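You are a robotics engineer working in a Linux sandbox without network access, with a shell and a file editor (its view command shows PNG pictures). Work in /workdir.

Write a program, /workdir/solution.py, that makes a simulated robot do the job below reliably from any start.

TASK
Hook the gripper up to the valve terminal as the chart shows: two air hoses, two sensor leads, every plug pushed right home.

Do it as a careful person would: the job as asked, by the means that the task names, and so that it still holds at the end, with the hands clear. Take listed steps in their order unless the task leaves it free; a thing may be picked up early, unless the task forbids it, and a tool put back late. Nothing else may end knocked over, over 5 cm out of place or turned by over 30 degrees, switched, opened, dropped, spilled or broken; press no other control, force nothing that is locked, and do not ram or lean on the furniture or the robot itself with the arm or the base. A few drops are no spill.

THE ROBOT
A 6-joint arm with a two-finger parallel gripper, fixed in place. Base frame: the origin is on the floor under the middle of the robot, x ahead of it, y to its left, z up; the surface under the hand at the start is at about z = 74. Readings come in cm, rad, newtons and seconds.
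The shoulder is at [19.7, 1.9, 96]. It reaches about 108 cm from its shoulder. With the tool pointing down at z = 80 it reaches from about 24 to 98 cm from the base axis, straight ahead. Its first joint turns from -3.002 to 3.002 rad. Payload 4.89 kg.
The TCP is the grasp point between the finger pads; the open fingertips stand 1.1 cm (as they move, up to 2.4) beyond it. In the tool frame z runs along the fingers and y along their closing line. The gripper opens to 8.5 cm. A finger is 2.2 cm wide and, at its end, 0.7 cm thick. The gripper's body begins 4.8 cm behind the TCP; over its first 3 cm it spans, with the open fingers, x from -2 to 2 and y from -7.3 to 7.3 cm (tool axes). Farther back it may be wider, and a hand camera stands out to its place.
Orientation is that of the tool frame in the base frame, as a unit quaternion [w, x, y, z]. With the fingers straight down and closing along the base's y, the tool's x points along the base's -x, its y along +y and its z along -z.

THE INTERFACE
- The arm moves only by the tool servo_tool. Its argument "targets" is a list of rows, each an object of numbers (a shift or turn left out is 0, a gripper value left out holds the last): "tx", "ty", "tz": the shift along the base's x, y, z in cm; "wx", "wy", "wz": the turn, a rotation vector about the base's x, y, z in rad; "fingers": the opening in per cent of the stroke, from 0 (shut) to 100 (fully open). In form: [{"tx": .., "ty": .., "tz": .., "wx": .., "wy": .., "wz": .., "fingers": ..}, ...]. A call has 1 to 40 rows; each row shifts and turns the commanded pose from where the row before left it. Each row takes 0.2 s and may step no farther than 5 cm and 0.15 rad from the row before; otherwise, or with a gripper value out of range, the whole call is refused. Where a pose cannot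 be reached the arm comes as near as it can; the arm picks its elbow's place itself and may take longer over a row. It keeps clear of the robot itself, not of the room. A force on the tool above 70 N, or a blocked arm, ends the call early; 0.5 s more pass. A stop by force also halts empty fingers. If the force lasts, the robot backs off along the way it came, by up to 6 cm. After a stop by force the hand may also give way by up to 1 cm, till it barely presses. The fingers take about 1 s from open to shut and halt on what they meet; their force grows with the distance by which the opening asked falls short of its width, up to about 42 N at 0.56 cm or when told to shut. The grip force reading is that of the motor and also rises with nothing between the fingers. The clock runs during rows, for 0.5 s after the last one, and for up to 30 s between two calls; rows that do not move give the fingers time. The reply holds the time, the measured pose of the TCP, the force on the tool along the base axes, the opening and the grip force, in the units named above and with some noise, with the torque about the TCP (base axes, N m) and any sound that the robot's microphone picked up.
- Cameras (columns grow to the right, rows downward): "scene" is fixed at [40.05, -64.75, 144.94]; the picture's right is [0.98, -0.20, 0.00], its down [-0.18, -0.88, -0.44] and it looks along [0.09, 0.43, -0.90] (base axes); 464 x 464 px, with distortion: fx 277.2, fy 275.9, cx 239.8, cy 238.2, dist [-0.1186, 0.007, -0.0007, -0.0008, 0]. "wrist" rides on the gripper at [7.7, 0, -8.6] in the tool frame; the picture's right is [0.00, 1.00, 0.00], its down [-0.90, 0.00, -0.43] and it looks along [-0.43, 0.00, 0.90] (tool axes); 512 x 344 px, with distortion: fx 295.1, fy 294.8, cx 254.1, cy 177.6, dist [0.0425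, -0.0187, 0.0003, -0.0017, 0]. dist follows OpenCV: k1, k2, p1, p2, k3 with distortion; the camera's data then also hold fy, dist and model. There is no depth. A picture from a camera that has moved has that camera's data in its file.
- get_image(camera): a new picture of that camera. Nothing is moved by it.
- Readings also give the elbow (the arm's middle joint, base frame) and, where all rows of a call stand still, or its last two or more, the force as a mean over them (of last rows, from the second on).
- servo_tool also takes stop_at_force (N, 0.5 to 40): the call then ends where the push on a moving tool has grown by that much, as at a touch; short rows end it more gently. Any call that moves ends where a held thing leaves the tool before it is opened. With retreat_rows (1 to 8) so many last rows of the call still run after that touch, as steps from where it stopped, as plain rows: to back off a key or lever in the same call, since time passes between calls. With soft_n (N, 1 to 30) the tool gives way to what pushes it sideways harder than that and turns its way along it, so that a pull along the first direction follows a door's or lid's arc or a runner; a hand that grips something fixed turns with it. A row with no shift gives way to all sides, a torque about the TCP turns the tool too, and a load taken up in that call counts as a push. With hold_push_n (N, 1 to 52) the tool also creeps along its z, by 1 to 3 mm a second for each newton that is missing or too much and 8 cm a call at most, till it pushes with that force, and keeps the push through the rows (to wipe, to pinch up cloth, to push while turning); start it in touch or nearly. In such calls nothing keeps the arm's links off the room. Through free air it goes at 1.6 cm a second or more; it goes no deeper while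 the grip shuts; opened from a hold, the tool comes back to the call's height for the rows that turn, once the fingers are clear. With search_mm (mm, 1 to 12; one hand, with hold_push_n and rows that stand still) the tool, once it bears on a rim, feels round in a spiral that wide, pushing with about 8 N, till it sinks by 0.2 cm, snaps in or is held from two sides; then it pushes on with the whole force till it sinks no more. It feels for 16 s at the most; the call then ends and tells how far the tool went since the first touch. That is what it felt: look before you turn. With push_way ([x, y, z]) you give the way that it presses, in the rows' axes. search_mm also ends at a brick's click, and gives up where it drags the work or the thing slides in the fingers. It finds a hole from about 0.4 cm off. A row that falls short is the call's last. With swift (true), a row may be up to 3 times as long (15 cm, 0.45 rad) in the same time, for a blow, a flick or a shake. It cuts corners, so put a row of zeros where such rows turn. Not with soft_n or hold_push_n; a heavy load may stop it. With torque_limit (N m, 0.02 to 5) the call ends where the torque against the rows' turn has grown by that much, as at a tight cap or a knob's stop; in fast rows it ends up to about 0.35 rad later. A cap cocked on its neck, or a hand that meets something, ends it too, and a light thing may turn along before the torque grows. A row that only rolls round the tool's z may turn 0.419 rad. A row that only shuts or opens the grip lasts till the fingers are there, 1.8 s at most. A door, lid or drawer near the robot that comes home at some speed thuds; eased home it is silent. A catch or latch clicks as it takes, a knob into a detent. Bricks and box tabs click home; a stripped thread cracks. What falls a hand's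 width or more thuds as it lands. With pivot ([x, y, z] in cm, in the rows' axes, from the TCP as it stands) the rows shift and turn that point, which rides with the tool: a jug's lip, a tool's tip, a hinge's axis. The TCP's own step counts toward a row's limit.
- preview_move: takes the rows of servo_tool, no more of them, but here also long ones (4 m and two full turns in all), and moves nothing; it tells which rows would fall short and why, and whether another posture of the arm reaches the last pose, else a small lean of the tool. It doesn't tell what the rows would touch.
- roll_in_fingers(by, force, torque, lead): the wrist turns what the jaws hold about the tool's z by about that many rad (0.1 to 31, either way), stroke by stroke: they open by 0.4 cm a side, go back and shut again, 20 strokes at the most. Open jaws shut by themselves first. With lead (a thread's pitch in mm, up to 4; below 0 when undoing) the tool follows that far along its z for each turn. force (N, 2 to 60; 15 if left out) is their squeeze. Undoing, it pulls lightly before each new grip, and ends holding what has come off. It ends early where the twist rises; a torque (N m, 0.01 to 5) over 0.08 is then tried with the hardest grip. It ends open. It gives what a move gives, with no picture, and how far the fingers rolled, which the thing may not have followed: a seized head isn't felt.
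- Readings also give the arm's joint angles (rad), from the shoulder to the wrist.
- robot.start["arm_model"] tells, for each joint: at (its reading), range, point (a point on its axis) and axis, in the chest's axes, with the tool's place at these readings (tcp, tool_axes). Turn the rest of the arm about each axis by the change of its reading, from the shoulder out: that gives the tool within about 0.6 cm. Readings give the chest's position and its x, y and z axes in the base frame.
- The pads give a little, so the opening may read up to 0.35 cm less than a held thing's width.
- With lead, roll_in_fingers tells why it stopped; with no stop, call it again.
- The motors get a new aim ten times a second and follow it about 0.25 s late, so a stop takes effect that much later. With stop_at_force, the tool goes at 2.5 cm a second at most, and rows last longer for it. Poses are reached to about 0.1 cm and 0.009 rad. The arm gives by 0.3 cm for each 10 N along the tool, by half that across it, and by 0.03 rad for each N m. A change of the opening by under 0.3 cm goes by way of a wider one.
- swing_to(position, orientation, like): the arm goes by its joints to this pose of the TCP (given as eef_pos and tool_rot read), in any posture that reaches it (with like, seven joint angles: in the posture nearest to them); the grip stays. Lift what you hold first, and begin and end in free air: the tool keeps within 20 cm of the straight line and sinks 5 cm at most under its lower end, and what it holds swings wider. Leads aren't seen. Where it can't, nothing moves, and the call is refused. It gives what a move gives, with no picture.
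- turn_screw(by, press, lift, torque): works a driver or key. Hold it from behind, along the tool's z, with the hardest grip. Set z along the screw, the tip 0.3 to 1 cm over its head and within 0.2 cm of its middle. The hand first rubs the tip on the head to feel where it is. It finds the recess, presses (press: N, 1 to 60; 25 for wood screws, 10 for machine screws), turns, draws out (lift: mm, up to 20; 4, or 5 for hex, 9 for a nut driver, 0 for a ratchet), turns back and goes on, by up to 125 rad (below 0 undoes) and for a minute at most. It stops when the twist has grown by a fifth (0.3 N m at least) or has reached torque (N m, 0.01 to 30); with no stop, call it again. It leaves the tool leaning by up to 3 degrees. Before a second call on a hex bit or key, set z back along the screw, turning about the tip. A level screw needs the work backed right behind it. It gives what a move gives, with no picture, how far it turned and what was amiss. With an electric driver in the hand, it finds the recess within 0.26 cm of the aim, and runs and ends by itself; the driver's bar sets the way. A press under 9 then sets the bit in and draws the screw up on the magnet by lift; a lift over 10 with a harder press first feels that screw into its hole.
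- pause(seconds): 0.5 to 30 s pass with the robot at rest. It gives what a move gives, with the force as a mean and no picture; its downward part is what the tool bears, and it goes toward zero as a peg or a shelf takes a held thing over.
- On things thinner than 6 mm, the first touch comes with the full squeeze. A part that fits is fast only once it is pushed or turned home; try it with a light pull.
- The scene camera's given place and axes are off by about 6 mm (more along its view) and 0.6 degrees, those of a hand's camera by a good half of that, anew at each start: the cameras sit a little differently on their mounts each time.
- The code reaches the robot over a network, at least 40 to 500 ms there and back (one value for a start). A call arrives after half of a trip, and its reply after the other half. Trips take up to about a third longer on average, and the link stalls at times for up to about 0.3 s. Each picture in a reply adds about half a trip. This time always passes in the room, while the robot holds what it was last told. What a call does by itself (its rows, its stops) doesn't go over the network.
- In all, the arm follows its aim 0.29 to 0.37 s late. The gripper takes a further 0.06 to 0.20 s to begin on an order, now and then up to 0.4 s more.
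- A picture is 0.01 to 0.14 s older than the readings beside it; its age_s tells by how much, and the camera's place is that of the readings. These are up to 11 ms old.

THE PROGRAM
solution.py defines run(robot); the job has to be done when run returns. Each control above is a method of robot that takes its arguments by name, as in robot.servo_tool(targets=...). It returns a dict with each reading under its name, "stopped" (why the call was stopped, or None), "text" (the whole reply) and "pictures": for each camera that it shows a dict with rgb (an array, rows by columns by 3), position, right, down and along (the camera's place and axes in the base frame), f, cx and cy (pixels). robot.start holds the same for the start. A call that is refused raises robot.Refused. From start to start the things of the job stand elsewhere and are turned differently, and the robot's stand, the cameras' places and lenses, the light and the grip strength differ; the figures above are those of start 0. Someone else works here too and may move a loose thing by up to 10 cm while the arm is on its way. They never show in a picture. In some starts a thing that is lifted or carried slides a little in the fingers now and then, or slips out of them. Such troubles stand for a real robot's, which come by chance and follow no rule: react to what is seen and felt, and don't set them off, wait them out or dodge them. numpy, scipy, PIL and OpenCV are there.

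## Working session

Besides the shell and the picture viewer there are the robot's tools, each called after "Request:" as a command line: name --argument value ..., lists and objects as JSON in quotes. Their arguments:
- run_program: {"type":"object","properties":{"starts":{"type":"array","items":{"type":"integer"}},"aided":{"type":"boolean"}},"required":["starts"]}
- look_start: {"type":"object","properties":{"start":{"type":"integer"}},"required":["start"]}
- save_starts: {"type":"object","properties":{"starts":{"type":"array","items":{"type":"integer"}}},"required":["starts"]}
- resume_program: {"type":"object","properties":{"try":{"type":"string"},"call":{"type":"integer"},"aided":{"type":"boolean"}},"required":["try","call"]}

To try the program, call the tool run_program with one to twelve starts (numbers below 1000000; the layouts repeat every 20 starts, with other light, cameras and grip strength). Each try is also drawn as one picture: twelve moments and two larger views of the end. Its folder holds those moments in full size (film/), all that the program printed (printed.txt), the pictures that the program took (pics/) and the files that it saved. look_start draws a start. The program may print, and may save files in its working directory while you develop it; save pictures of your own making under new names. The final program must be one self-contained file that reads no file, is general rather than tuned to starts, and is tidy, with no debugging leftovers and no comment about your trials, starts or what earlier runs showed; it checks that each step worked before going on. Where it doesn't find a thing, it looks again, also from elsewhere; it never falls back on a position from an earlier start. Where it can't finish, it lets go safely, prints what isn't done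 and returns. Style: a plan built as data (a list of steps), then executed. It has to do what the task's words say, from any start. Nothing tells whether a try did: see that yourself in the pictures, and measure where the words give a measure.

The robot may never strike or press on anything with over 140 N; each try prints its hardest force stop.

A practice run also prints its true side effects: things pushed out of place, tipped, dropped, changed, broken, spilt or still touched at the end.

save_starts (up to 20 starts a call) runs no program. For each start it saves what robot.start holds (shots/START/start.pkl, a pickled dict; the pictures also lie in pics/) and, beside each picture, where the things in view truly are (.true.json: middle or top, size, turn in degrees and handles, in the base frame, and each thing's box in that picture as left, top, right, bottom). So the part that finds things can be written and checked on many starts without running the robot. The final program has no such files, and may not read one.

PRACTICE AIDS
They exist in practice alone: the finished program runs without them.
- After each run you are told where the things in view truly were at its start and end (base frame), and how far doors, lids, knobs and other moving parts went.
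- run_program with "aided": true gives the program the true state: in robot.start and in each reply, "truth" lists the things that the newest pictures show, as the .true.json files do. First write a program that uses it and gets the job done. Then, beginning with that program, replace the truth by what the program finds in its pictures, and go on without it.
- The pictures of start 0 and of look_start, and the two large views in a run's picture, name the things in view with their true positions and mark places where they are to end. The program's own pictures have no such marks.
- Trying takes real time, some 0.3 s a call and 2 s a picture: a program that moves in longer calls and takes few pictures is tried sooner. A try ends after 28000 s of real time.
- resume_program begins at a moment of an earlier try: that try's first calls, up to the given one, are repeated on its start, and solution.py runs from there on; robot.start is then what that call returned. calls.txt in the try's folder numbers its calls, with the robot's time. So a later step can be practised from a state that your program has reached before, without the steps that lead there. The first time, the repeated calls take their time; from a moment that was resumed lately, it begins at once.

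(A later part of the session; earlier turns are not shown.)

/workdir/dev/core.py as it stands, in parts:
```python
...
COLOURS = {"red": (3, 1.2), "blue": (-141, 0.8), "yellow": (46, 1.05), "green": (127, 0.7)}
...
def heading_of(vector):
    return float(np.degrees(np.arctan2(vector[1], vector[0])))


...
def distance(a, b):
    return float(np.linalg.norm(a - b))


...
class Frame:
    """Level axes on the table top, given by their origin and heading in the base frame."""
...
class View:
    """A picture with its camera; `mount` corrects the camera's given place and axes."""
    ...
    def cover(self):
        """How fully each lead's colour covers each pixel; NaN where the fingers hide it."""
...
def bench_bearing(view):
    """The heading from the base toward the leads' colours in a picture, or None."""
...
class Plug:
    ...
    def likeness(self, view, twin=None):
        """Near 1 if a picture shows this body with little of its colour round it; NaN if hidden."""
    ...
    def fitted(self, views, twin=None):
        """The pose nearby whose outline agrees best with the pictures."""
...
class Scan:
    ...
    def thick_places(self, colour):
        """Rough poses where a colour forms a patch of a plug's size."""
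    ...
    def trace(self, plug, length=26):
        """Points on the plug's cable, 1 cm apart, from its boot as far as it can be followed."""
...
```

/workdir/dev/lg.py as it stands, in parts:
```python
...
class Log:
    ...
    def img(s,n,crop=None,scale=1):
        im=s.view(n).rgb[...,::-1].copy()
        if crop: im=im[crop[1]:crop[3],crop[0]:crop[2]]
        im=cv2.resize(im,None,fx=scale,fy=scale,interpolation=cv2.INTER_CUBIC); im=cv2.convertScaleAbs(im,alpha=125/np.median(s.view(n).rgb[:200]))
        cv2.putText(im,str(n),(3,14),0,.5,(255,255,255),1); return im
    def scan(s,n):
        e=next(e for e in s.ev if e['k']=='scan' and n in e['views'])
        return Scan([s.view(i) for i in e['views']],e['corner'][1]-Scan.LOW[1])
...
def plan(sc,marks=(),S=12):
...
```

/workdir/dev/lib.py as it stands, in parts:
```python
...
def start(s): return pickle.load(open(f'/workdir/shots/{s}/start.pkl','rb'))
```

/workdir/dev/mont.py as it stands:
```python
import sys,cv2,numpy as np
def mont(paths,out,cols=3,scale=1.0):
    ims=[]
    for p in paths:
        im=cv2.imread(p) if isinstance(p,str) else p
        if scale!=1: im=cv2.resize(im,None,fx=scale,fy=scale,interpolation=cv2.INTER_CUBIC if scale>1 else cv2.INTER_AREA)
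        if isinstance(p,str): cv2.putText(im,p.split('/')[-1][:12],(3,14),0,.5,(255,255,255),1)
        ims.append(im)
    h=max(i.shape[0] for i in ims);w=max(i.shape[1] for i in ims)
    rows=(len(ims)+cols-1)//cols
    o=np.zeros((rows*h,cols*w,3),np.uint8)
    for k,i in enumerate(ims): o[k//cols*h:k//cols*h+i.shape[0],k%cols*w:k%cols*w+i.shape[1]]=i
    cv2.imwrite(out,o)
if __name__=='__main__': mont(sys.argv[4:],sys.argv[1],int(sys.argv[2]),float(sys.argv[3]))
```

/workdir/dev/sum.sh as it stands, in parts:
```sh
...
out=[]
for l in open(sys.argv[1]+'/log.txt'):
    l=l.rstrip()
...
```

Request:
run_program --starts '[140,141,142,143,145,146,148,157]'

```text
start 140: the program ran to its end; ended at 1596 s after 777 calls; force stops 0; side effects: none; picture: runs/030_start140/film.png
truly, at the start (base frame, cm): yellow sensor lead middle [59.4, -18.4, 74.3]; yellow plug middle [72.4, -23.4, 74.6], turned -121.0 degrees; yellow plug middle [69.9, -27.5, 74.6], turned -121.0 degrees; blue air hose middle [38.5, -17.7, 74.3]; blue plug middle [50.2, -20.5, 74.7], turned -115.0 degrees; blue plug middle [48.2, -24.9, 74.7], turned -115.0 degrees; red air hose middle [21.6, -38.1, 74.3]; red plug middle [33.4, -39.5, 74.7], turned -108.0 degrees; red plug middle [31.9, -44.1, 74.7], turned -108.0 degrees; green sensor lead middle [23.6, -52.9, 74.3]; green plug middle [30.0, -65.4, 74.6], turned -163.0 degrees; green plug middle [25.4, -66.8, 74.6], turned -163.0 degrees
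truly, at the end (base frame, cm): yellow sensor lead middle [41.3, -31.9, 76.3]; yellow plug middle [59.4, -30.1, 78.5], turned -134.0 degrees; yellow plug middle [39.7, -49.8, 78.5], turned -135.0 degrees; blue air hose middle [39.9, -34.0, 76.9]; blue plug middle [54.2, -35.2, 78.5], turned -133.0 degrees; blue plug middle [42.2, -47.1, 78.5], turned -135.0 degrees; red air hose middle [40.8, -32.6, 76.5]; red plug middle [51.7, -37.8, 78.5], turned -135.0 degrees; red plug middle [44.8, -44.6, 78.5], turned -137.0 degrees; green sensor lead middle [43.7, -22.9, 76.5]; green plug middle [37.6, -34.6, 74.8], turned 177.0 degrees; green plug middle [56.8, -32.6, 78.5], turned -135.0 degrees; hook-up chart middle [72.9, -56.5, 92.8], turned -146.0 degrees
trying again: the plug slipped out of the fingers
trying again: the plug slipped out of the fingers
trying again: the plug slipped out of the fingers
trying again: the plug slipped out of the fingers
trying again: the green lead caught on something or slipped from the fingers
trying again: the green lead caught on something or slipped from the fingers
trying again: the fingers met something on their way down
trying again: the fingers met something on their way down
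trying again: the fingers met something on their way down
connect green: no loose green plug was found
connect green: no loose green plug was found
connect green: no loose green plug was found
Not done: green plug in IN 2

start 141: the program ran to its end; ended at 1617 s after 789 calls; force stops 0; side effects: none; picture: runs/030_start141/film.png
truly, at the start (base frame, cm): yellow sensor lead middle [88.6, -0.6, 74.3]; blue air hose middle [71.6, -5.0, 74.3]; red air hose middle [39.6, -51.0, 74.3]; red plug middle [49.2, -56.7, 74.7], turned -119.0 degrees; red plug middle [46.9, -60.9, 74.7], turned -119.0 degrees; green sensor lead middle [20.4, -43.0, 74.3]; green plug middle [33.4, -48.3, 74.6], turned -122.0 degrees; green plug middle [30.8, -52.4, 74.6], turned -122.0 degrees
truly, at the end (base frame, cm): yellow sensor lead middle [51.9, -21.9, 76.7]; yellow plug middle [70.0, -19.5, 78.5], turned -135.0 degrees; yellow plug middle [50.4, -39.1, 78.5], turned 45.0 degrees; blue air hose middle [51.1, -22.8, 76.7]; blue plug middle [64.8, -24.6, 78.5], turned -135.0 degrees; blue plug middle [52.9, -36.6, 78.5], turned -136.0 degrees; red air hose middle [52.1, -21.7, 76.3]; red plug middle [62.3, -27.2, 78.5], turned -134.0 degrees; red plug middle [55.4, -34.1, 78.5], turned -135.0 degrees; green sensor lead middle [49.6, -23.5, 76.8]; green plug middle [67.4, -22.0, 78.5], turned -135.0 degrees; green plug middle [47.8, -41.7, 78.5], turned -135.0 degrees; hook-up chart middle [86.9, -42.9, 92.8], turned -144.0 degrees
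trying again: the plug slipped out of the fingers
trying again: the plug slipped out of the fingers
trying again: the plug slipped out of the fingers
trying again: the plug slipped out of the fingers
trying again: the plug slipped out of the fingers
trying again: the yellow plug did not lie flat, so it is laid down and taken anew
trying again: the plug slipped out of the fingers
trying again: the plug slipped out of the fingers
All eight plugs are home.

start 142: the program ran to its end; ended at 995 s after 546 calls; force stops 0; side effects: none; picture: runs/030_start142/film.png
truly, at the start (base frame, cm): yellow sensor lead middle [69.2, -1.6, 74.3]; yellow plug middle [79.8, -6.9, 74.6], turned -97.0 degrees; yellow plug middle [79.2, -11.6, 74.6], turned -97.0 degrees; blue air hose middle [53.1, -1.6, 74.2]; blue plug middle [63.9, -6.9, 74.7], turned -127.0 degrees; blue plug middle [61.0, -10.7, 74.7], turned -127.0 degrees; red air hose middle [31.2, -31.7, 74.5]; red plug middle [43.0, -34.2, 74.7], turned -112.0 degrees; red plug middle [40.9, -38.6, 74.7], turned -114.0 degrees; green sensor lead middle [30.8, -41.2, 74.3]; green plug middle [41.8, -49.9, 74.6], turned -138.0 degrees; green plug middle [38.1, -53.1, 74.6], turned -138.0 degrees; knurled screw middle [8.8, -73.2, 76.5], turned -135.0 degrees; t-nut middle [2.1, -64.3, 75.4], turned -49.0 degrees
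truly, at the end (base frame, cm): yellow sensor lead middle [53.2, -20.9, 76.8]; yellow plug middle [70.0, -19.5, 78.5], turned -135.0 degrees; yellow plug middle [50.3, -39.2, 78.5], turned -135.0 degrees; blue air hose middle [51.1, -23.0, 76.7]; blue plug middle [64.9, -24.6, 78.5], turned -135.0 degrees; blue plug middle [52.9, -36.6, 78.5], turned -135.0 degrees; red air hose middle [50.8, -22.6, 76.3]; red plug middle [62.3, -27.1, 78.4], turned -135.0 degrees; red plug middle [55.4, -34.1, 78.5], turned -135.0 degrees; green sensor lead middle [49.4, -23.7, 76.7]; green plug middle [67.4, -22.1, 78.5], turned -135.0 degrees; green plug middle [47.8, -41.7, 78.5], turned -135.0 degrees; hook-up chart middle [85.4, -43.6, 92.8], turned -124.0 degrees
trying again: the plug slipped out of the fingers
trying again: the plug slipped out of the fingers
trying again: the plug slipped out of the fingers
trying again: the plug slipped out of the fingers
trying again: the plug slipped out of the fingers
trying again: the plug slipped out of the fingers
trying again: the plug slipped out of the fingers
All eight plugs are home.

start 143: the program ran to its end; ended at 1569 s after 818 calls; force stops 0; side effects: none; picture: runs/030_start143/film.png
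truly, at the start (base frame, cm): yellow sensor lead middle [68.2, -1.9, 74.3]; yellow plug middle [77.7, -12.2, 74.6], turned -147.0 degrees; yellow plug middle [73.7, -14.8, 74.7], turned -147.0 degrees; blue air hose middle [69.0, -10.7, 74.4]; blue plug middle [73.6, -21.8, 74.7], turned -167.0 degrees; blue plug middle [68.9, -22.8, 74.7], turned -171.0 degrees; red air hose middle [25.2, -39.0, 74.4]; red plug middle [32.9, -48.1, 74.7], turned -151.0 degrees; red plug middle [28.7, -50.4, 74.7], turned -152.0 degrees; green sensor lead middle [25.7, -48.6, 74.3]; green plug middle [37.4, -56.3, 74.6], turned -133.0 degrees; green plug middle [34.1, -59.8, 74.6], turned -133.0 degrees; hook-up chart middle [77.6, -53.4, 92.8], turned -145.0 degrees
truly, at the end (base frame, cm): yellow sensor lead middle [45.1, -28.7, 76.5]; yellow plug middle [62.9, -26.6, 78.5], turned -135.0 degrees; yellow plug middle [43.3, -46.2, 78.5], turned -135.0 degrees; blue air hose middle [31.3, -34.4, 74.9]; blue plug middle [23.2, -26.6, 65.2], turned 67.0 degrees; blue plug middle [45.8, -43.7, 78.5], turned -135.0 degrees; red air hose middle [43.3, -30.3, 76.3]; red plug middle [55.2, -34.2, 78.4], turned -134.0 degrees; red plug middle [48.3, -41.1, 78.5], turned -135.0 degrees; green sensor lead middle [29.6, -33.9, 74.7]; green plug middle [46.5, -24.2, 74.8], turned -81.0 degrees; green plug middle [27.9, -54.2, 74.6], turned 180.0 degrees; hook-up chart middle [77.6, -53.4, 92.8], turned -145.0 degrees
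trying again: the blue lead caught on something or slipped from the fingers
trying again: the plug slipped out of the fingers
connect blue: no loose blue plug was found
trying again: the plug slipped out of the fingers
trying again: the fingers met something on their way down
trying again: the fingers met something on their way down
trying again: the fingers met something on their way down
connect green: the green lead is not in yet
connect blue: no loose blue plug was found
trying again: the fingers met something on their way down
trying again: the fingers met something on their way down
trying again: the fingers met something on their way down
trying again: the fingers met something on their way down
connect green: the green lead is not in yet
connect blue: no loose blue plug was found
trying again: the fingers met something on their way down
trying again: the fingers met something on their way down
trying again: the fingers met something on their way down
trying again: the fingers met something on their way down
connect green: the green lead is not in yet
Not done: blue plug in OPEN, green plug in S2, green plug in IN 2

start 145: the program ran to its end; ended at 763 s after 309 calls; force stops 0; side effects: none; picture: runs/030_start145/film.png
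truly, at the start (base frame, cm): yellow sensor lead middle [91.9, -9.0, 74.3]; yellow plug middle [98.5, -21.3, 74.6], turned -162.0 degrees; yellow plug middle [93.9, -22.8, 74.6], turned -162.0 degrees; blue air hose middle [71.8, -12.0, 74.3]; blue plug middle [82.6, -17.2, 74.7], turned -127.0 degrees; blue plug middle [79.7, -21.0, 74.7], turned -127.0 degrees; red air hose middle [38.5, -33.8, 74.3]; red plug middle [48.0, -40.9, 74.7], turned -138.0 degrees; red plug middle [44.5, -44.1, 74.7], turned -138.0 degrees; green sensor lead middle [36.9, -58.0, 74.3]; green plug middle [48.8, -65.4, 74.6], turned -132.0 degrees; green plug middle [45.5, -69.0, 74.6], turned -132.0 degrees
truly, at the end (base frame, cm): yellow sensor lead middle [58.9, -28.5, 76.3]; yellow plug middle [77.1, -26.6, 78.5], turned -135.0 degrees; yellow plug middle [57.4, -46.2, 78.5], turned -135.0 degrees; blue air hose middle [58.1, -30.1, 76.8]; blue plug middle [71.9, -31.7, 78.4], turned -134.0 degrees; blue plug middle [60.0, -43.7, 78.5], turned -135.0 degrees; red air hose middle [58.2, -29.4, 76.4]; red plug middle [69.4, -34.2, 78.5], turned -135.0 degrees; red plug middle [62.5, -41.2, 78.5], turned -135.0 degrees; green sensor lead middle [56.9, -31.9, 77.0]; green plug middle [74.5, -29.1, 78.5], turned -135.0 degrees; green plug middle [54.9, -48.8, 78.5], turned -135.0 degrees; hook-up chart middle [92.0, -55.6, 92.8], turned -133.0 degrees
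All eight plugs are home.

start 146: the program ran to its end; ended at 17 s after 12 calls; force stops 0; side effects: none; picture: runs/030_start146/film.png
truly, at the start (base frame, cm): yellow sensor lead middle [76.3, -22.0, 74.3]; yellow plug middle [88.4, -28.9, 74.6], turned -130.0 degrees; yellow plug middle [85.4, -32.6, 74.6], turned -130.0 degrees; blue air hose middle [61.8, -25.6, 74.3]; blue plug middle [73.7, -27.3, 74.7], turned -109.0 degrees; blue plug middle [72.1, -31.8, 74.7], turned -109.0 degrees; red air hose middle [43.4, -59.9, 74.6]; green sensor lead middle [44.3, -66.7, 74.3]
truly, at the end (base frame, cm): yellow sensor lead middle [76.3, -22.0, 74.3]; blue air hose middle [61.8, -25.6, 74.3]; red air hose middle [43.4, -59.9, 74.6]; green sensor lead middle [44.3, -66.7, 74.3]
survey: the ports were not found
Not done: red plug in CLOSE, red plug in A, blue plug in OPEN, blue plug in B, yellow plug in S1, yellow plug in IN 1, green plug in S2, green plug in IN 2

start 148: the program ran to its end; ended at 1013 s after 469 calls; force stops 0; side effects: none; picture: runs/030_start148/film.png
truly, at the start (base frame, cm): yellow sensor lead middle [82.7, -12.1, 74.3]; yellow plug middle [91.3, -23.1, 74.6], turned -152.0 degrees; yellow plug middle [87.1, -25.4, 74.6], turned -152.0 degrees; blue air hose middle [72.7, -28.4, 74.3]; blue plug middle [84.4, -30.8, 74.7], turned -113.0 degrees; blue plug middle [82.5, -35.3, 74.7], turned -113.0 degrees; red air hose middle [33.0, -44.5, 74.3]; red plug middle [44.2, -48.7, 74.7], turned -122.0 degrees; red plug middle [41.6, -52.7, 74.7], turned -122.0 degrees; green sensor lead middle [45.6, -65.1, 74.3]; green plug middle [50.4, -78.2, 74.6], turned -170.0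 degrees; green plug middle [45.7, -79.1, 74.6], turned -170.0 degrees
truly, at the end (base frame, cm): yellow sensor lead middle [56.3, -39.0, 77.2]; yellow plug middle [53.9, -56.8, 78.5], turned -135.0 degrees; yellow plug middle [73.5, -37.2, 78.5], turned 45.0 degrees; blue air hose middle [54.3, -41.0, 76.9]; blue plug middle [68.4, -42.3, 78.6], turned -135.0 degrees; blue plug middle [56.4, -54.3, 78.5], turned -136.0 degrees; red air hose middle [54.4, -40.2, 76.5]; red plug middle [65.9, -44.8, 78.5], turned -135.0 degrees; red plug middle [59.0, -51.7, 78.5], turned -135.0 degrees; green sensor lead middle [53.1, -41.7, 77.4]; green plug middle [51.3, -59.4, 78.5], turned 45.0 degrees; green plug middle [71.0, -39.7, 78.5], turned -135.0 degrees; hook-up chart middle [85.2, -59.9, 92.8], turned -133.0 degrees
trying again: the plug slipped out of the fingers
trying again: the plug slipped out of the fingers
trying again: the fingers closed on nothing
All eight plugs are home.

start 157: the program ran to its end; ended at 1088 s after 469 calls; force stops 0; side effects: none; picture: runs/030_start157/film.png
truly, at the start (base frame, cm): yellow sensor lead middle [90.5, -8.2, 74.3]; yellow plug middle [95.8, -21.2, 74.6], turned -168.0 degrees; yellow plug middle [91.2, -22.2, 74.6], turned -168.0 degrees; blue air hose middle [70.0, -18.0, 74.3]; blue plug middle [76.6, -28.0, 74.7], turned -157.0 degrees; blue plug middle [72.2, -29.8, 74.7], turned -157.0 degrees; red air hose middle [44.9, -47.4, 74.3]; red plug middle [51.4, -57.4, 74.7], turned -158.0 degrees; red plug middle [47.0, -59.1, 74.7], turned -158.0 degrees; green sensor lead middle [40.7, -73.3, 74.3]; green plug middle [54.7, -73.5, 74.6], turned -101.0 degrees; green plug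 middle [53.8, -78.3, 74.6], turned -101.0 degrees
truly, at the end (base frame, cm): yellow sensor lead middle [64.2, -33.6, 78.0]; yellow plug middle [80.6, -30.1, 78.5], turned 45.0 degrees; yellow plug middle [60.9, -49.8, 78.5], turned -135.0 degrees; blue air hose middle [61.7, -33.6, 76.5]; blue plug middle [75.4, -35.2, 78.5], turned -134.0 degrees; blue plug middle [63.5, -47.2, 78.5], turned -135.0 degrees; red air hose middle [63.0, -32.4, 76.2]; red plug middle [73.0, -37.8, 78.5], turned -135.0 degrees; red plug middle [66.0, -44.7, 78.5], turned -135.0 degrees; green sensor lead middle [61.8, -36.1, 77.5]; green plug middle [78.1, -32.7, 78.5], turned -135.0 degrees; green plug middle [58.4, -52.3, 78.5], turned -135.0 degrees; hook-up chart middle [97.2, -57.5, 92.8], turned -129.0 degrees
trying again: the plug slipped out of the fingers
trying again: the plug slipped out of the fingers
trying again: the plug slipped out of the fingers
trying again: the plug slipped out of the fingers
trying again: the plug slipped out of the fingers
All eight plugs are home.
```

```bash
cd /workdir; dev/sum.sh '030_*0' 30; dev/sum.sh '030_*3' 22; ls runs/030_start146 runs/030_start146/pics; cat runs/030_start146/calls.txt | head -20; cat dev/lg.py
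```

```text
== 030_start140: r✓ 
  r(-11,-12)h-53>A#18 g1.6 DROP [-11,-12,10] stop 132.3 [-11.21,-11.58,10.5] w 2.65 F [-0,1,0.4] ['heard: thud'] None !! carry 135.2 the plug slipped out of the fingers rest red [-9.5,-12.3,0.7] h-45 r0
 r✓ b✓ b✓ yt 
  y(4,25)h12>IN1#57 + [-7,27] h-4 tow [4,25] yh12 lean10 roll-12 open2.6 by [-14,-3] g1.38
 y✓ y✓ gt 
  g(3,-30)h-26>S2#83 + [-7,-33] h-18 g1.46 DROP [2,-30,9] stop 626.5 [1.99,-29.61,9.39] w 2.65 F [-0.4,-0.3,-0.4] ['heard: thud'] None !! carry 629.5 the plug slipped out of the fingers rest green [-7,-28,0.7] h-26 r0
  g(3,-30)h-26>S2#89 + [-7,-33] h-15 g1.5 DROP [2,-30,8] !! carry 667.2 the plug slipped out of the fingers rest green [-7,-26.5,0.7] h-26 r0
 gt 
  g(-7,-26)h-45>S2#100 + [-7,-33] h-43 g1.49 DROP [-15,-3,10] !! carry 759.5 the plug slipped out of the fingers rest green [-7,-25.6,0.7] h-45 r0
  g(-13,-2,z1.8 r12)h92>S2#110 tow [-13,-2] gh272 by [1,-17] g1.31 ez0.16 stop 807.3 [-12.04,-10.27,5.05] w 1.31 F [1.7,2.3,0.6] [] guard
  g(-11,-4,z1.9 r-6)h74>S2#119 tow [-11,-3] gh74 by [-0,-11] g1.31 stop 861.0 [-11.36,-11.57,4.84] w 1.31 F [2.5,3.3,1.1] [] guard
  g(-8,-33)h-53>S2#128 g1.38 ez0.32 SNAP
  g(-7,-4)h26>IN2#148 tow [-8,-5] gh6 lean0 roll0 open3.4 by [-2,3] g1.49
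  g(-10,-4)h-8>IN2#161 tow [-10,-4] gh-8 lean0 roll0 open2.1 by [-3,3] !! close_on 1081.3 the fingers met something on their way down
  g(-10,-4,z1.2 r12)h-7>IN2#177 tow [-10,-4] gh-7 lean0 roll0 open2.1 by [-3,3] !! close_on 1136.4 the fingers met something on their way down
  g(-10,-4,z1.1 r14)h-11>IN2#193 tow [-10,-4] gh-11 lean0 roll0 open2.1 by [-3,3] !! close_on 1190.1 the fingers met something on their way down
  g(-10,-4,z1.1 r-2)h-1>IN2#209 tow [-10,-4] gh-1 lean0 roll0 open2.1 by [-3,2] g1.49
  g(-14,-2)h-13>IN2#222 tow [-24,14] gh43 CABLE by [3,3] g0.41/5N !! find 1387.4 no loose green plug was found NOT HOME green [-1.5,-15.7,4.5] h0 r0 [0,0.04,0.07] 259 !! find 1485.0 no loose green plug was found NOT HOME green [-1.5,-15.7,4.5] h0 r0 [-0.08,-0.01,0.04] 295 !! find 1581.6 no loose green plug was found NOT HOME green [-1.5,-15.7,4.5] h0 r0 [-0.24,-0.02,-0] 331
== 030_start143: r✓ 
  r(-10,-25,z1.0 r-0)h-82>A#14 tow [-10,-25] rh-82 by [-1,8] g1.38
 r✓ 
  b(0,23)h-36>B#31 + [3,27] h-31 tow [3,27] bh-31 by [-17,-0] g1.59 stop 220.5 [-5.53,26.62,3.8] w 1.45 F [-0.1,-0,0.8] [] guard stop 221.9 [-5.05,26.67,3.82] w 1.45 F [0.9,-0.1,0.5] [] guard
 bc b✓ 
  b(-8,20)h40>OPEN#49 tow [-13,15] bh62 CABLE by [0,-6] g0.43/9N
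  b(-9,15)h61>OPEN#54 tow [-13,9] bh57 CABLE by [-8,-7] g0.49/7N
  b(-16,8)h44>OPEN#63 tow [-21,-11] bh334 CABLE by [6,2] g0.48/6N
  b(-14,10)h64>OPEN#68 tow [-21,-5] bh70 CABLE by [3,-2] g0.42/10N
  b(-16,7,z1.1 r4)h74>OPEN#73 tow [-20,-8] bh76 CABLE by [2,-8] g0.45/7N
  b(-18,1)h88>OPEN#78 tow [-18,2] bh88 by [5,-19] g1.48
  b(-20,-19)h155>OPEN#83 tow [-20,-19] bh335 by [4,-2] g1.54
  b(-19,-21)h166>OPEN#88 tow [-18,-22] bh346 lean0 roll0 open2.1 by [7,-12] g1.59 stop 624.0 [-18.29,-41.55,26.29] w 8.46 F [0.1,0.6,0.3] ['heard: thud'] None
  b(-24,-28)h-170>OPEN#93 g1.6 DROP [-17,-12,10] !! carry 669.9 the plug slipped out of the fingers rest blue [-17,-35.5,0.7] h-45 r0 !! find 744.0 no loose blue plug was found
 yt y✓ y✓ gt 
  g(2,-23)h4>S2#165 + [-6,-29] h19 tow [2,-24] gh4 lean0 roll12 open2.6 by [-8,-1] g1.44
  g(-6,-24)h-1>S2#170 + [-6,-29] h4 g1.49 DROP [-15,6,10] !! carry 1039.1 the plug slipped out of the fingers rest green [-7,-24,0.7] h-1 r0
  g(-14,6)h55>IN2#180 tow [-15,5] gh55 lean0 roll0 open2.1 by [-0,-6] !! close_on 1071.6 the fingers met something on their way down
  g(-14,6)h55>IN2#188 tow [-15,5] gh55 lean0 roll0 open2.1 by [1,-6] !! close_on 1103.6 the fingers met something on their way down
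  g(-14,6)h54>IN2#196 tow [-15,5] gh54 lean0 roll0 open2.1 by [1,-6] !! close_on 1135.3 the fingers met something on their way down NOT HOME blue [-1.5,8.5,4.5] h0 r0 [0.13,0.01,0.03] 200 NOT HOME green [-1.5,12.1,4.5] h0 r0 [-0,-0,0.06] 200 NOT HOME green [-1.5,-15.7,4.5] h0 r0 [0,-0.01,0.02] 200 !! find 1214.8 no loose blue plug was found
  g(-15,6)h54>IN2#240 tow [-15,5] gh54 lean0 roll0 open2.1 by [1,-6] !! close_on 1247.1 the fingers met something on their way down
  g(-15,6)h53>IN2#248 tow [-18,1] gh63 CABLE by [-3,-17] !! close_on 1280.0 the fingers met something on their way down
  ... 6 more
runs/030_start146:
calls.txt
film
film.png
log.pkl
log.txt
pics
printed.txt
solution.py

runs/030_start146/pics:
000_scene.json
000_scene.png
000_wrist.json
000_wrist.png
002_wrist.json
002_wrist.png
004_wrist.json
004_wrist.png
007_wrist.json
007_wrist.png
009_wrist.json
009_wrist.png
012_wrist.json
012_wrist.png
014_wrist.json
014_wrist.png
1 1.8 s servo_tool
2 2.0 s get_image
3 4.3 s servo_tool
4 4.5 s get_image
5 7.5 s servo_tool
6 7.6 s get_image
7 10.2 s servo_tool
8 10.4 s get_image
9 14.0 s servo_tool
10 14.2 s get_image
11 16.4 s servo_tool
12 16.6 s get_image
import sys,pickle,glob; sys.path.insert(0,'/workdir/dev')
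from core import *
from mont import mont
class Log:
    def __init__(s,d):
        d=glob.glob(f'/workdir/runs/{d}')[0]
        s.L=L=pickle.load(open(d+'/log.pkl','rb')); s.frame=Frame(*L['origin'][:2],L['heading']); s.ev=L['ev']
        s.homes={k:Plug(*v) for k,v in L['homes'].items()}
    def view(s,n):
        e=s.ev[n]; p=dict(e['pic'],rgb=cv2.imdecode(e['pic']['rgb'],1)); v=View(p,s.frame,s.L['mount'])
        v.hidden=np.unpackbits(e['hidden']).reshape(v.hidden.shape).astype(bool); return v
    def img(s,n,crop=None,scale=1):
        im=s.view(n).rgb[...,::-1].copy()
        if crop: im=im[crop[1]:crop[3],crop[0]:crop[2]]
        im=cv2.resize(im,None,fx=scale,fy=scale,interpolation=cv2.INTER_CUBIC); im=cv2.convertScaleAbs(im,alpha=125/np.median(s.view(n).rgb[:200]))
        cv2.putText(im,str(n),(3,14),0,.5,(255,255,255),1); return im
    def scan(s,n):
        e=next(e for e in s.ev if e['k']=='scan' and n in e['views'])
        return Scan([s.view(i) for i in e['views']],e['corner'][1]-Scan.LOW[1])
    def job(s):
        j=Job.__new__(Job); j.arm=Arm.__new__(Arm); j.arm.frame=s.frame; j.homes=s.homes; j.seated=set(); j.last_seen={}; j.snags=[]; return j
BGR=dict(red=(0,0,255),blue=(255,80,0),yellow=(0,220,255),green=(0,200,0))
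def plan(sc,marks=(),S=12):
    H,W=int(50*S),int(44*S); im=np.full((H,W,3),60,np.uint8)
    px=lambda p:(int((sc.corner[1]+44-p[1])*S),int((sc.corner[0]+50-p[0])*S))
    for b in FIXTURES: cv2.rectangle(im,px((b[0],b[2])),px((b[1],b[3])),(130,130,130))
    for c,P in sc.points.items():
        for p in P[np.argsort(P[:,2])]: cv2.circle(im,px(p),1,tuple(int(x*(.55+.45*min(p[2]/5,1))+(90 if p[2]>5.5 else 0)) for x in BGR[c]),-1)
    for m in marks:
        if isinstance(m,Plug): cv2.arrowedLine(im,px(m.ahead(-1.5)),px(m.ahead(2.8)),(255,255,255),1)
        elif isinstance(m,Grasp):
            t=m.position+FINGER_REACH*m.axes[:,2]; w=m.opening/2+.7
            cv2.polylines(im,[np.int32([px(t+level_axes(m.heading)@[x*1.1,y*w,0]) for x,y in((1,1),(1,-1),(-1,-1),(-1,1))])],True,(255,0,255))
        else:
            for p in m: cv2.circle(im,px(p),2,(255,255,255),-1)
    return im
```

View /workdir/runs/030_start146/film.png

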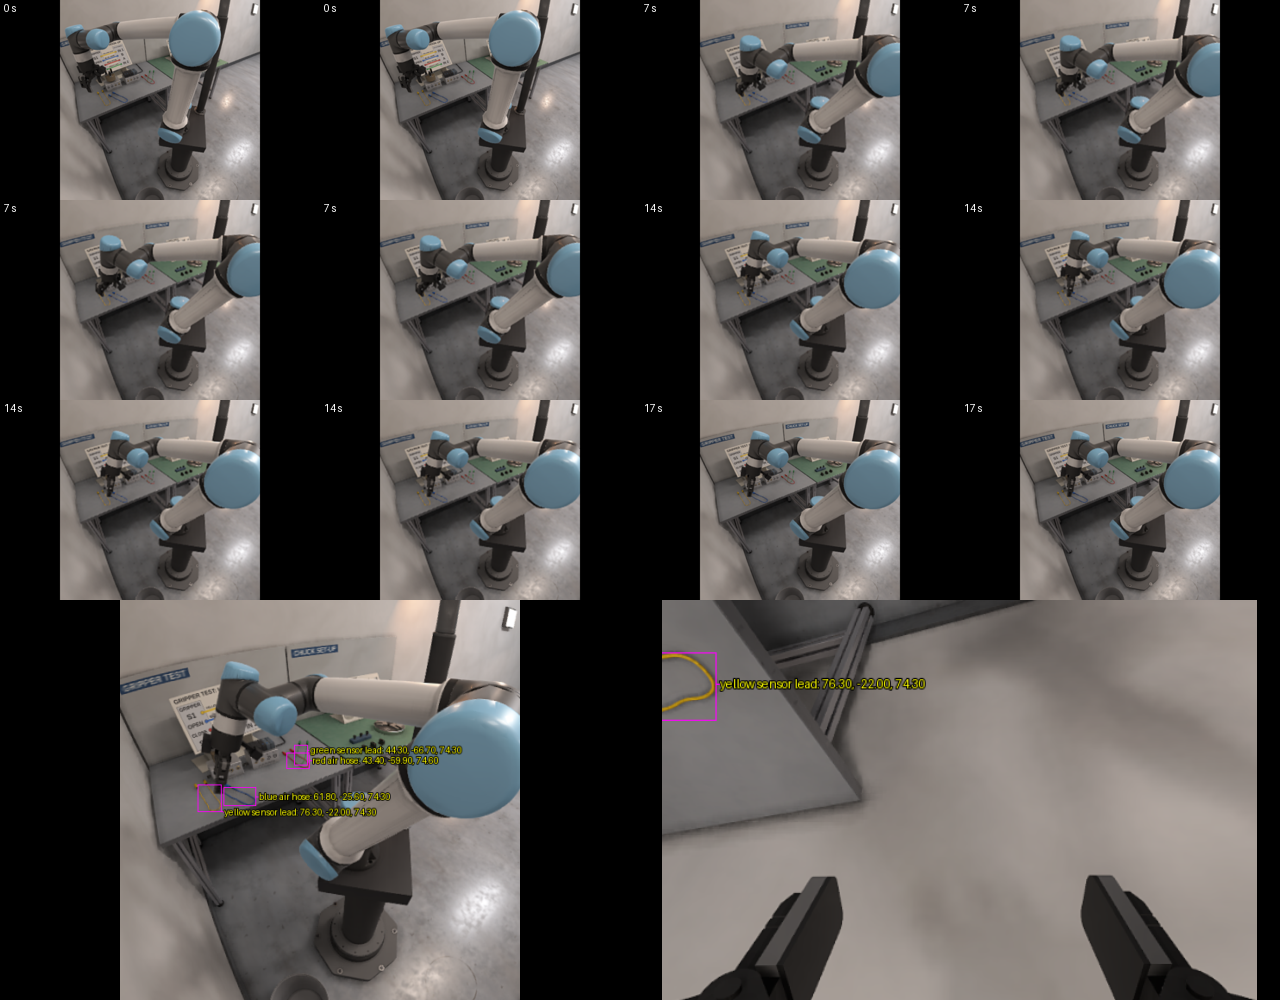

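```bash
cd /workdir/dev; cat mont.py; cat > t11.py <<'E'
from lg import *
import json
d='/workdir/runs/030_start146/pics/'
def pic(n):
    j=json.load(open(d+n+'.json')); j['rgb']=cv2.imread(d+n+'.png')[...,::-1].copy(); return j
p=pic('000_scene'); print({k:v for k,v in p.items() if k!='rgb'}, p['rgb'].shape)
v=View(p,Frame()); print(bench_bearing(v), [(c,int((v.cover[...,i]>.5).sum())) for i,c in enumerate(COLOURS)])
ims=[cv2.resize(cv2.imread(d+n+'.png'),(384,258)) for n in ('000_wrist','002_wrist','004_wrist','007_wrist','009_wrist','012_wrist')]
cv2.imwrite('/workdir/v/a.png',np.vstack([np.hstack(ims[:3]),np.hstack(ims[3:])]))
E
python3 t11.py; ls ../shots | tr '\n' ' '
```

```text
import sys,cv2,numpy as np
def mont(paths,out,cols=3,scale=1.0):
    ims=[]
    for p in paths:
        im=cv2.imread(p) if isinstance(p,str) else p
        if scale!=1: im=cv2.resize(im,None,fx=scale,fy=scale,interpolation=cv2.INTER_CUBIC if scale>1 else cv2.INTER_AREA)
        if isinstance(p,str): cv2.putText(im,p.split('/')[-1][:12],(3,14),0,.5,(255,255,255),1)
        ims.append(im)
    h=max(i.shape[0] for i in ims);w=max(i.shape[1] for i in ims)
    rows=(len(ims)+cols-1)//cols
    o=np.zeros((rows*h,cols*w,3),np.uint8)
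    for k,i in enumerate(ims): o[k//cols*h:k//cols*h+i.shape[0],k%cols*w:k%cols*w+i.shape[1]]=i
    cv2.imwrite(out,o)
if __name__=='__main__': mont(sys.argv[4:],sys.argv[1],int(sys.argv[2]),float(sys.argv[3]))
{'position': [5.09, 49.58, 145.08], 'right': [-0.9773, -0.2119, 0.0], 'down': [-0.1432, 0.6606, -0.7369], 'along': [0.1562, -0.7202, -0.676], 'f': 282.1, 'cx': 239.8, 'cy': 238.2, 'fy': 280.8, 'dist': [-0.1186, 0.007, -0.0007, -0.0008, 0], 'model': 'radial', 'age_s': 0.091} (464, 464, 3)
None [('red', 24), ('blue', 17), ('yellow', 0), ('green', 0)]
0 1 10 11 12 13 14 15 16 17 18 19 2 3 4 5 6 7 8 9 
```

View /workdir/v/a.png

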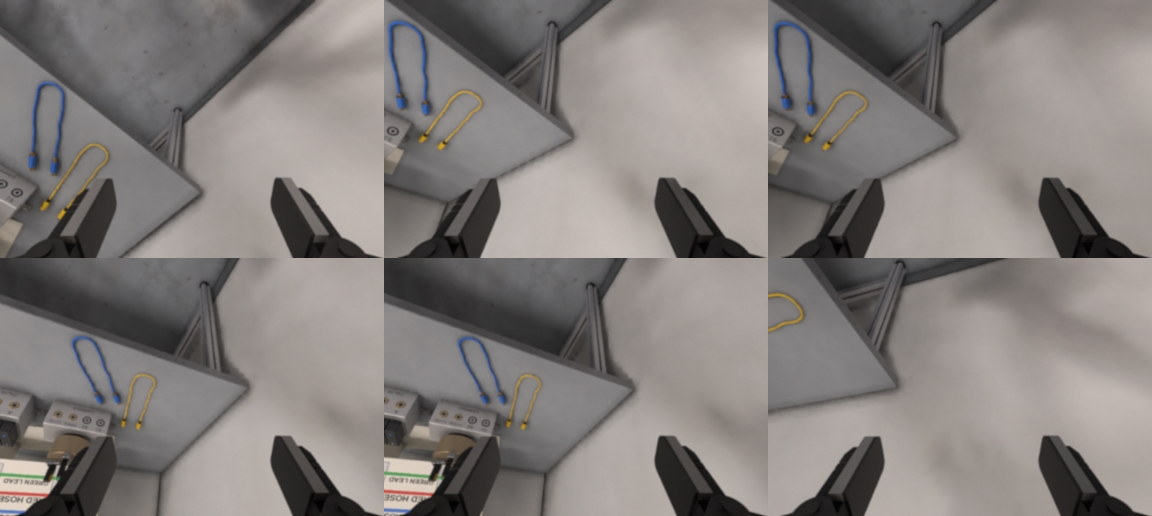

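```bash
cd /workdir/dev; cat > t12.py <<'E'
from lg import *
a=Log('030_start140'); b=Log('030_start143')
ims=[a.img(n) for n in (111,149,162,223)]+[b.img(n) for n in (181,94)]
mont(ims,'/workdir/v/a.png',2)
E
python3 t12.py
```

```text
(no output)
```

View /workdir/v/a.png

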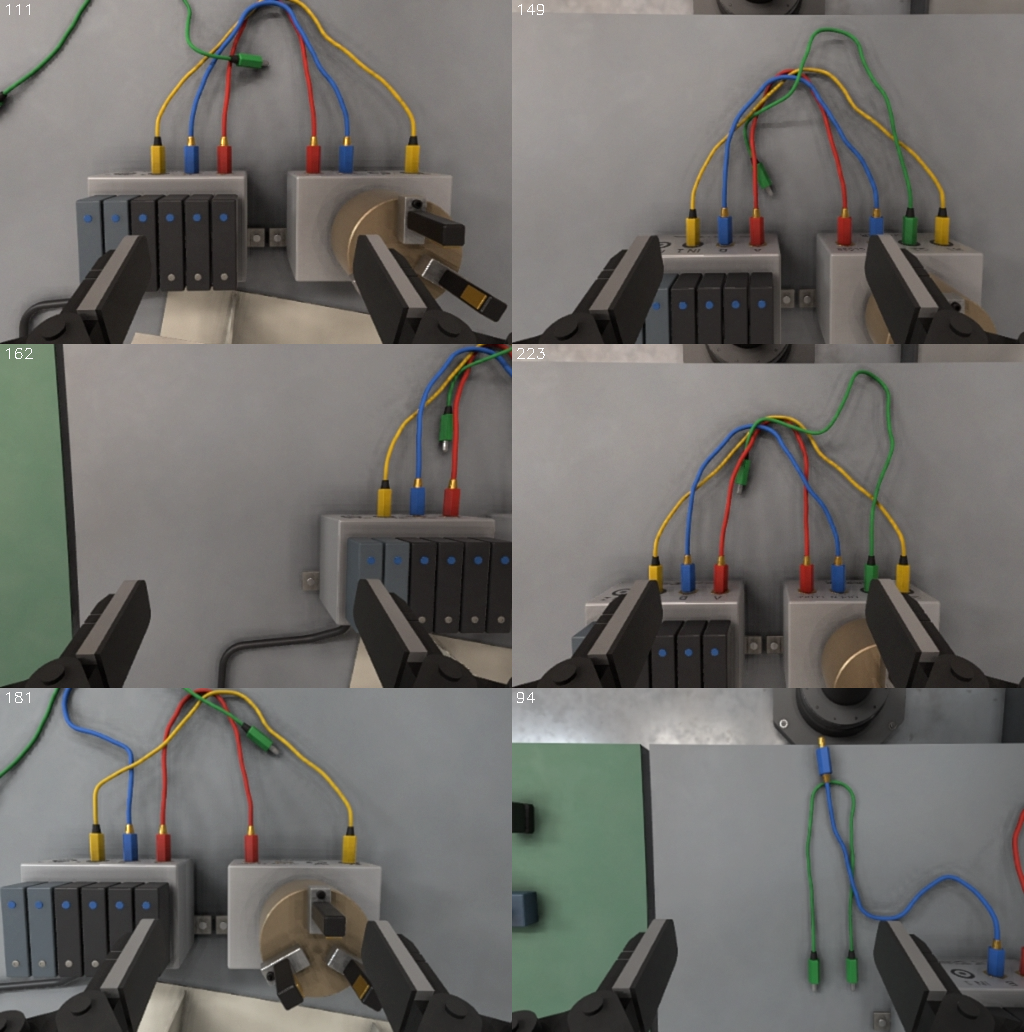

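```bash
cd /workdir; for d in runs/019_* runs/020_* runs/022_* runs/029_*; do grep -H -B1 -A4 "held thing left" $d/log.txt 2>/dev/null | grep -E "held thing|find" | sed -E 's/runs\///; s/\/log.txt//; s/ w [0-9.]+ F.*//; s/ pics.*//; s/ +/ /g' ; done | head -50; cd dev; cat > t12.py <<'E'
from lg import *
a=Log('030_start140'); b=Log('030_start143')
ims=[b.img(n,scale=.75) for n in (50,55,64,69,74,79,84,89)]+[a.img(260,scale=.75)]
mont(ims,'/workdir/v/a.png',3)
E
python3 t12.py
```

```text
020_start102: stop 243.4 [-16.25, 13.74, 10.38]
020_start102-t254 find blue [-14.7, 13.6, 0.7] h77 r0 -> OPEN
020_start104: stop 193.3 [-6.97, 19.8, 6.99]
020_start104-t205 find blue [-6.5, 20.2, 0.7] h35 r0 -> B
020_start104: stop 231.8 [-14.95, 19.95, 10.61]
020_start104-t243 find blue [-9.8, 24.1, 0.7] h46 r0 -> B
020_start104: stop 971.8 [3.84, -30.1, 4.08]
020_start104-t985 find green [-6.8, -31.4, 0.7] h67 r0 -> S2
020_start108: stop 559.9 [11.15, -30.44, 4.1]
020_start108-t572 find green [-7.8, -28.7, 0.7] h-53 r0 -> S2
022_start114: stop 52.5 [-6.72, -15.82, 9.74]
022_start114-t62 find red [-5.5, -16.0, 0.7] h12 r0 -> CLOSE
022_start117: stop 455.3 [-9.84, 16.94, 10.47]
022_start117-t465 find yellow [-15.2, 18.3, 0.7] h84 r0 -> S1
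029_start123: stop 45.4 [-7.99, -20.63, 10.44]
029_start123-t54 find red [-6.5, -20.4, 0.7] h-21 r0 -> CLOSE
029_start123: stop 186.1 [-8.29, -6.47, 10.28]
029_start123-t194 find red [-2.7, -4.8, 0.7] h-6 r0 -> A
029_start123: stop 860.4 [-6.59, 22.12, 4.15]
029_start123- !! find 943.4 no loose blue plug was found
029_start136: stop 429.4 [-5.85, 32.12, 3.95]
029_start136-t440 find yellow [-6.6, 29.7, 0.7] h-40 r0 -> IN 1
```

View /workdir/v/a.png

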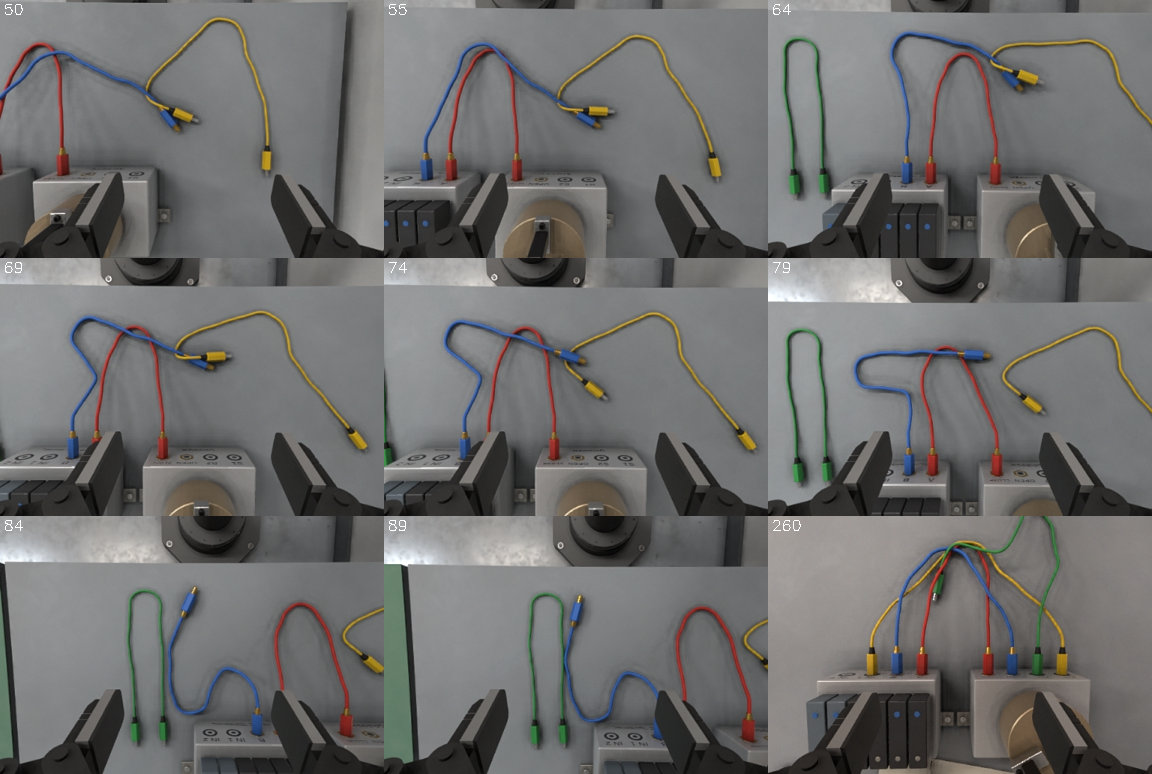

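```bash
cd /workdir/dev; cat > t12.py <<'E'
from lg import *
a=Log('030_start140')
scans=[e for e in a.ev if e['k']=='scan' and e['views'][0]>=222][:11]
ims=[]
for e in scans:
    sc=a.scan(e['views'][0]); g=[p for p in sc.thick_places('green')]
    out=[]
    for q in g:
        if distance(q.middle,np.array([-14,-3,.7]))<4:
            p=q.fitted(sc.views).fitted(sc.views); out.append((np.round(q.middle,1).tolist(),np.round(p.middle,1).tolist(),round(p.heading),np.round([p.likeness(v) for v in sc.views],2).tolist()))
    print(e['views'],round(e['corner'][1]+22),out)
    if len(ims)<3 and abs(e['corner'][1]+22)<12:
        ims.append(plan(sc,[sc.trace(a.homes['S2'],55)],S=9))
        if len(ims)==2: vs=e['views']
ims+=[a.img(n,crop=(60,0,456,344)) for n in vs]
mont(ims,'/workdir/v/a.png',3)
E
python3 t12.py
```

```text
[222, 223, 224] 0 [([-13.6, -2.4, 0.8], [-13.5, -2.4, 0.9], 167, [0.84, 0.8, 0.54])]
[227, 228, 229] 0 []
[231, 232, 233] 0 [([-13.6, -2.8, 0.8], [-13.5, -2.5, 1.0], 165, [0.23, 0.57, 0.67])]
[235, 236, 237] 27 []
[239, 240, 241] 27 []
[243, 244, 245] -27 []
[247, 248, 249] -27 []
[251, 252, 253] 32 []
[255, 256, 257] -33 []
[259, 260, 261] 0 [([-13.6, -2.8, 0.8], [-13.6, -2.5, 1.1], 165, [0.34, 0.6, 0.74])]
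[263, 264, 265] 0 []
```

View /workdir/v/a.png

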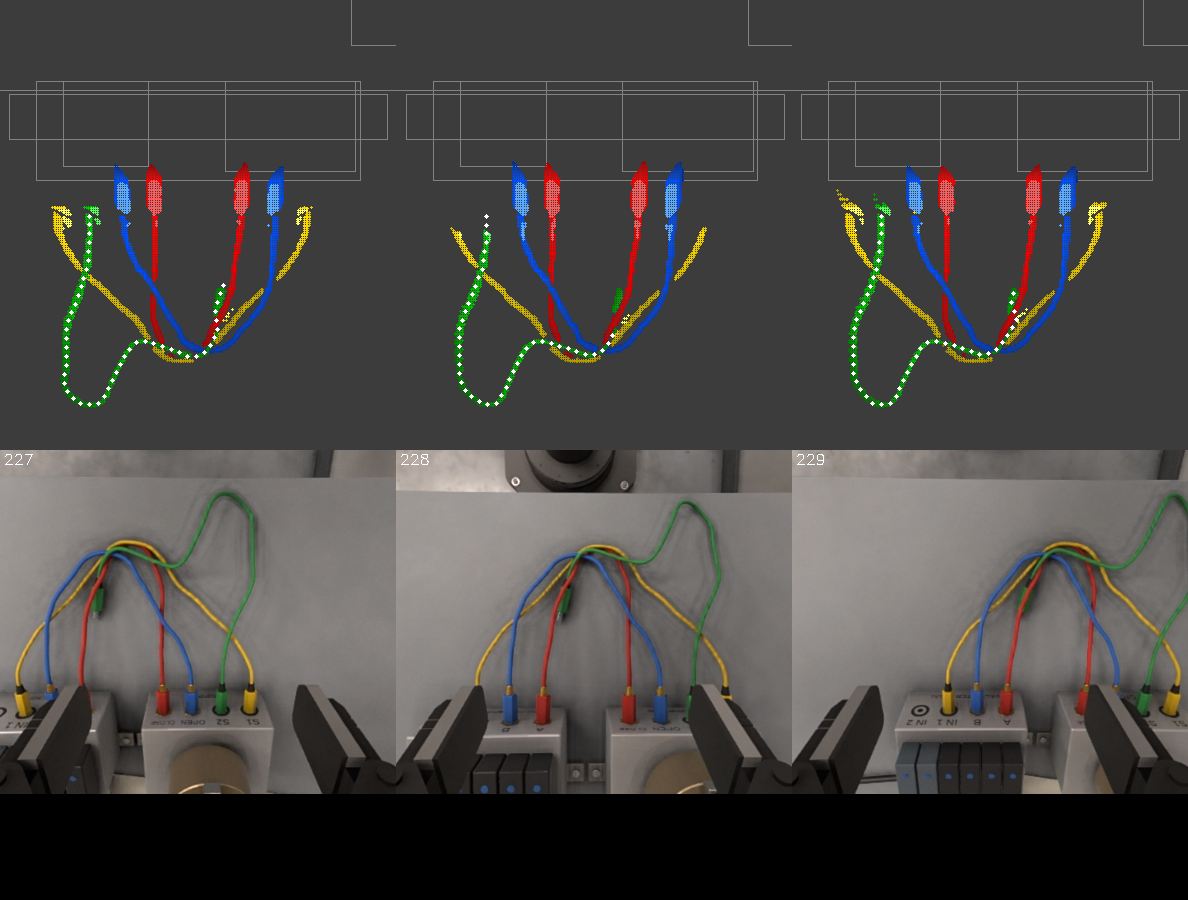

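```bash
cd /workdir/dev; cat ed.py; cat > t13.py <<'E'
from lg import *
import json
for s in range(20):
    st=pickle.load(open(f'/workdir/shots/{s}/start.pkl','rb'))
    b=bench_bearing(View(st['pictures']['scene'],Frame()))
    ds=[d for d in sorted(glob.glob('/workdir/runs/02[029]_start*')) if int(d.split('start')[1])%20==s]
    L=pickle.load(open(ds[0]+'/log.pkl','rb'))
    print(s,'true %.0f r%.0f h%.0f'%(heading_of(L['origin']),np.hypot(*L['origin'][:2]),L['heading']),'hand %.0f r%.0f'%(heading_of(st['eef_pos']),np.hypot(*st['eef_pos'][:2])),'scene',b and round(b))
E
python3 t13.py
```

```text
def sub(p,a,b):
    s=open(p).read(); assert a in s,(p,a); open(p,'w').write(s.replace(a,b))
def between(p,a,b,new):
    s=open(p).read(); i=s.index(a); j=s.index(b,i) if b else len(s); open(p,'w').write(s[:i]+new+s[j:])
H,B,C,D,E,F=[f'/workdir/src/{x}.py' for x in('a_head','b_geom','c_ports','d_leads','e_hand','f_job')]
G='/workdir/dev/logger.py'
0 true -41 r65 h-45 hand -61 r54 scene -49
1 true -28 r68 h-45 hand -72 r54 scene -32
2 true -28 r67 h-45 hand -21 r56 scene -28
3 true -36 r65 h-45 hand 5 r56 scene -33
4 true -28 r68 h-45 hand -50 r64 scene -32
5 true -30 r77 h-45 hand -41 r57 scene -27
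6 true -34 r81 h-45 hand -67 r47 scene -39
7 true -33 r71 h-45 hand -43 r55 scene -28
8 true -38 r80 h-45 hand -24 r59 scene -37
9 true -35 r60 h-45 hand 7 r63 scene -31
10 true -30 r77 h-45 hand -37 r52 scene -27
11 true -41 r75 h-45 hand -83 r53 scene -41
12 true -37 r70 h-45 hand -49 r51 scene -27
13 true -37 r70 h-45 hand -31 r63 scene -41
14 true -30 r77 h-45 hand -41 r55 scene -33
15 true -38 r80 h-45 hand -26 r58 scene -35
16 true -28 r67 h-45 hand -69 r58 scene -19
17 true -31 r82 h-45 hand -74 r57 scene -33
18 true -32 r66 h-45 hand -72 r44 scene -33
19 true -36 r65 h-45 hand 6 r61 scene -40
```

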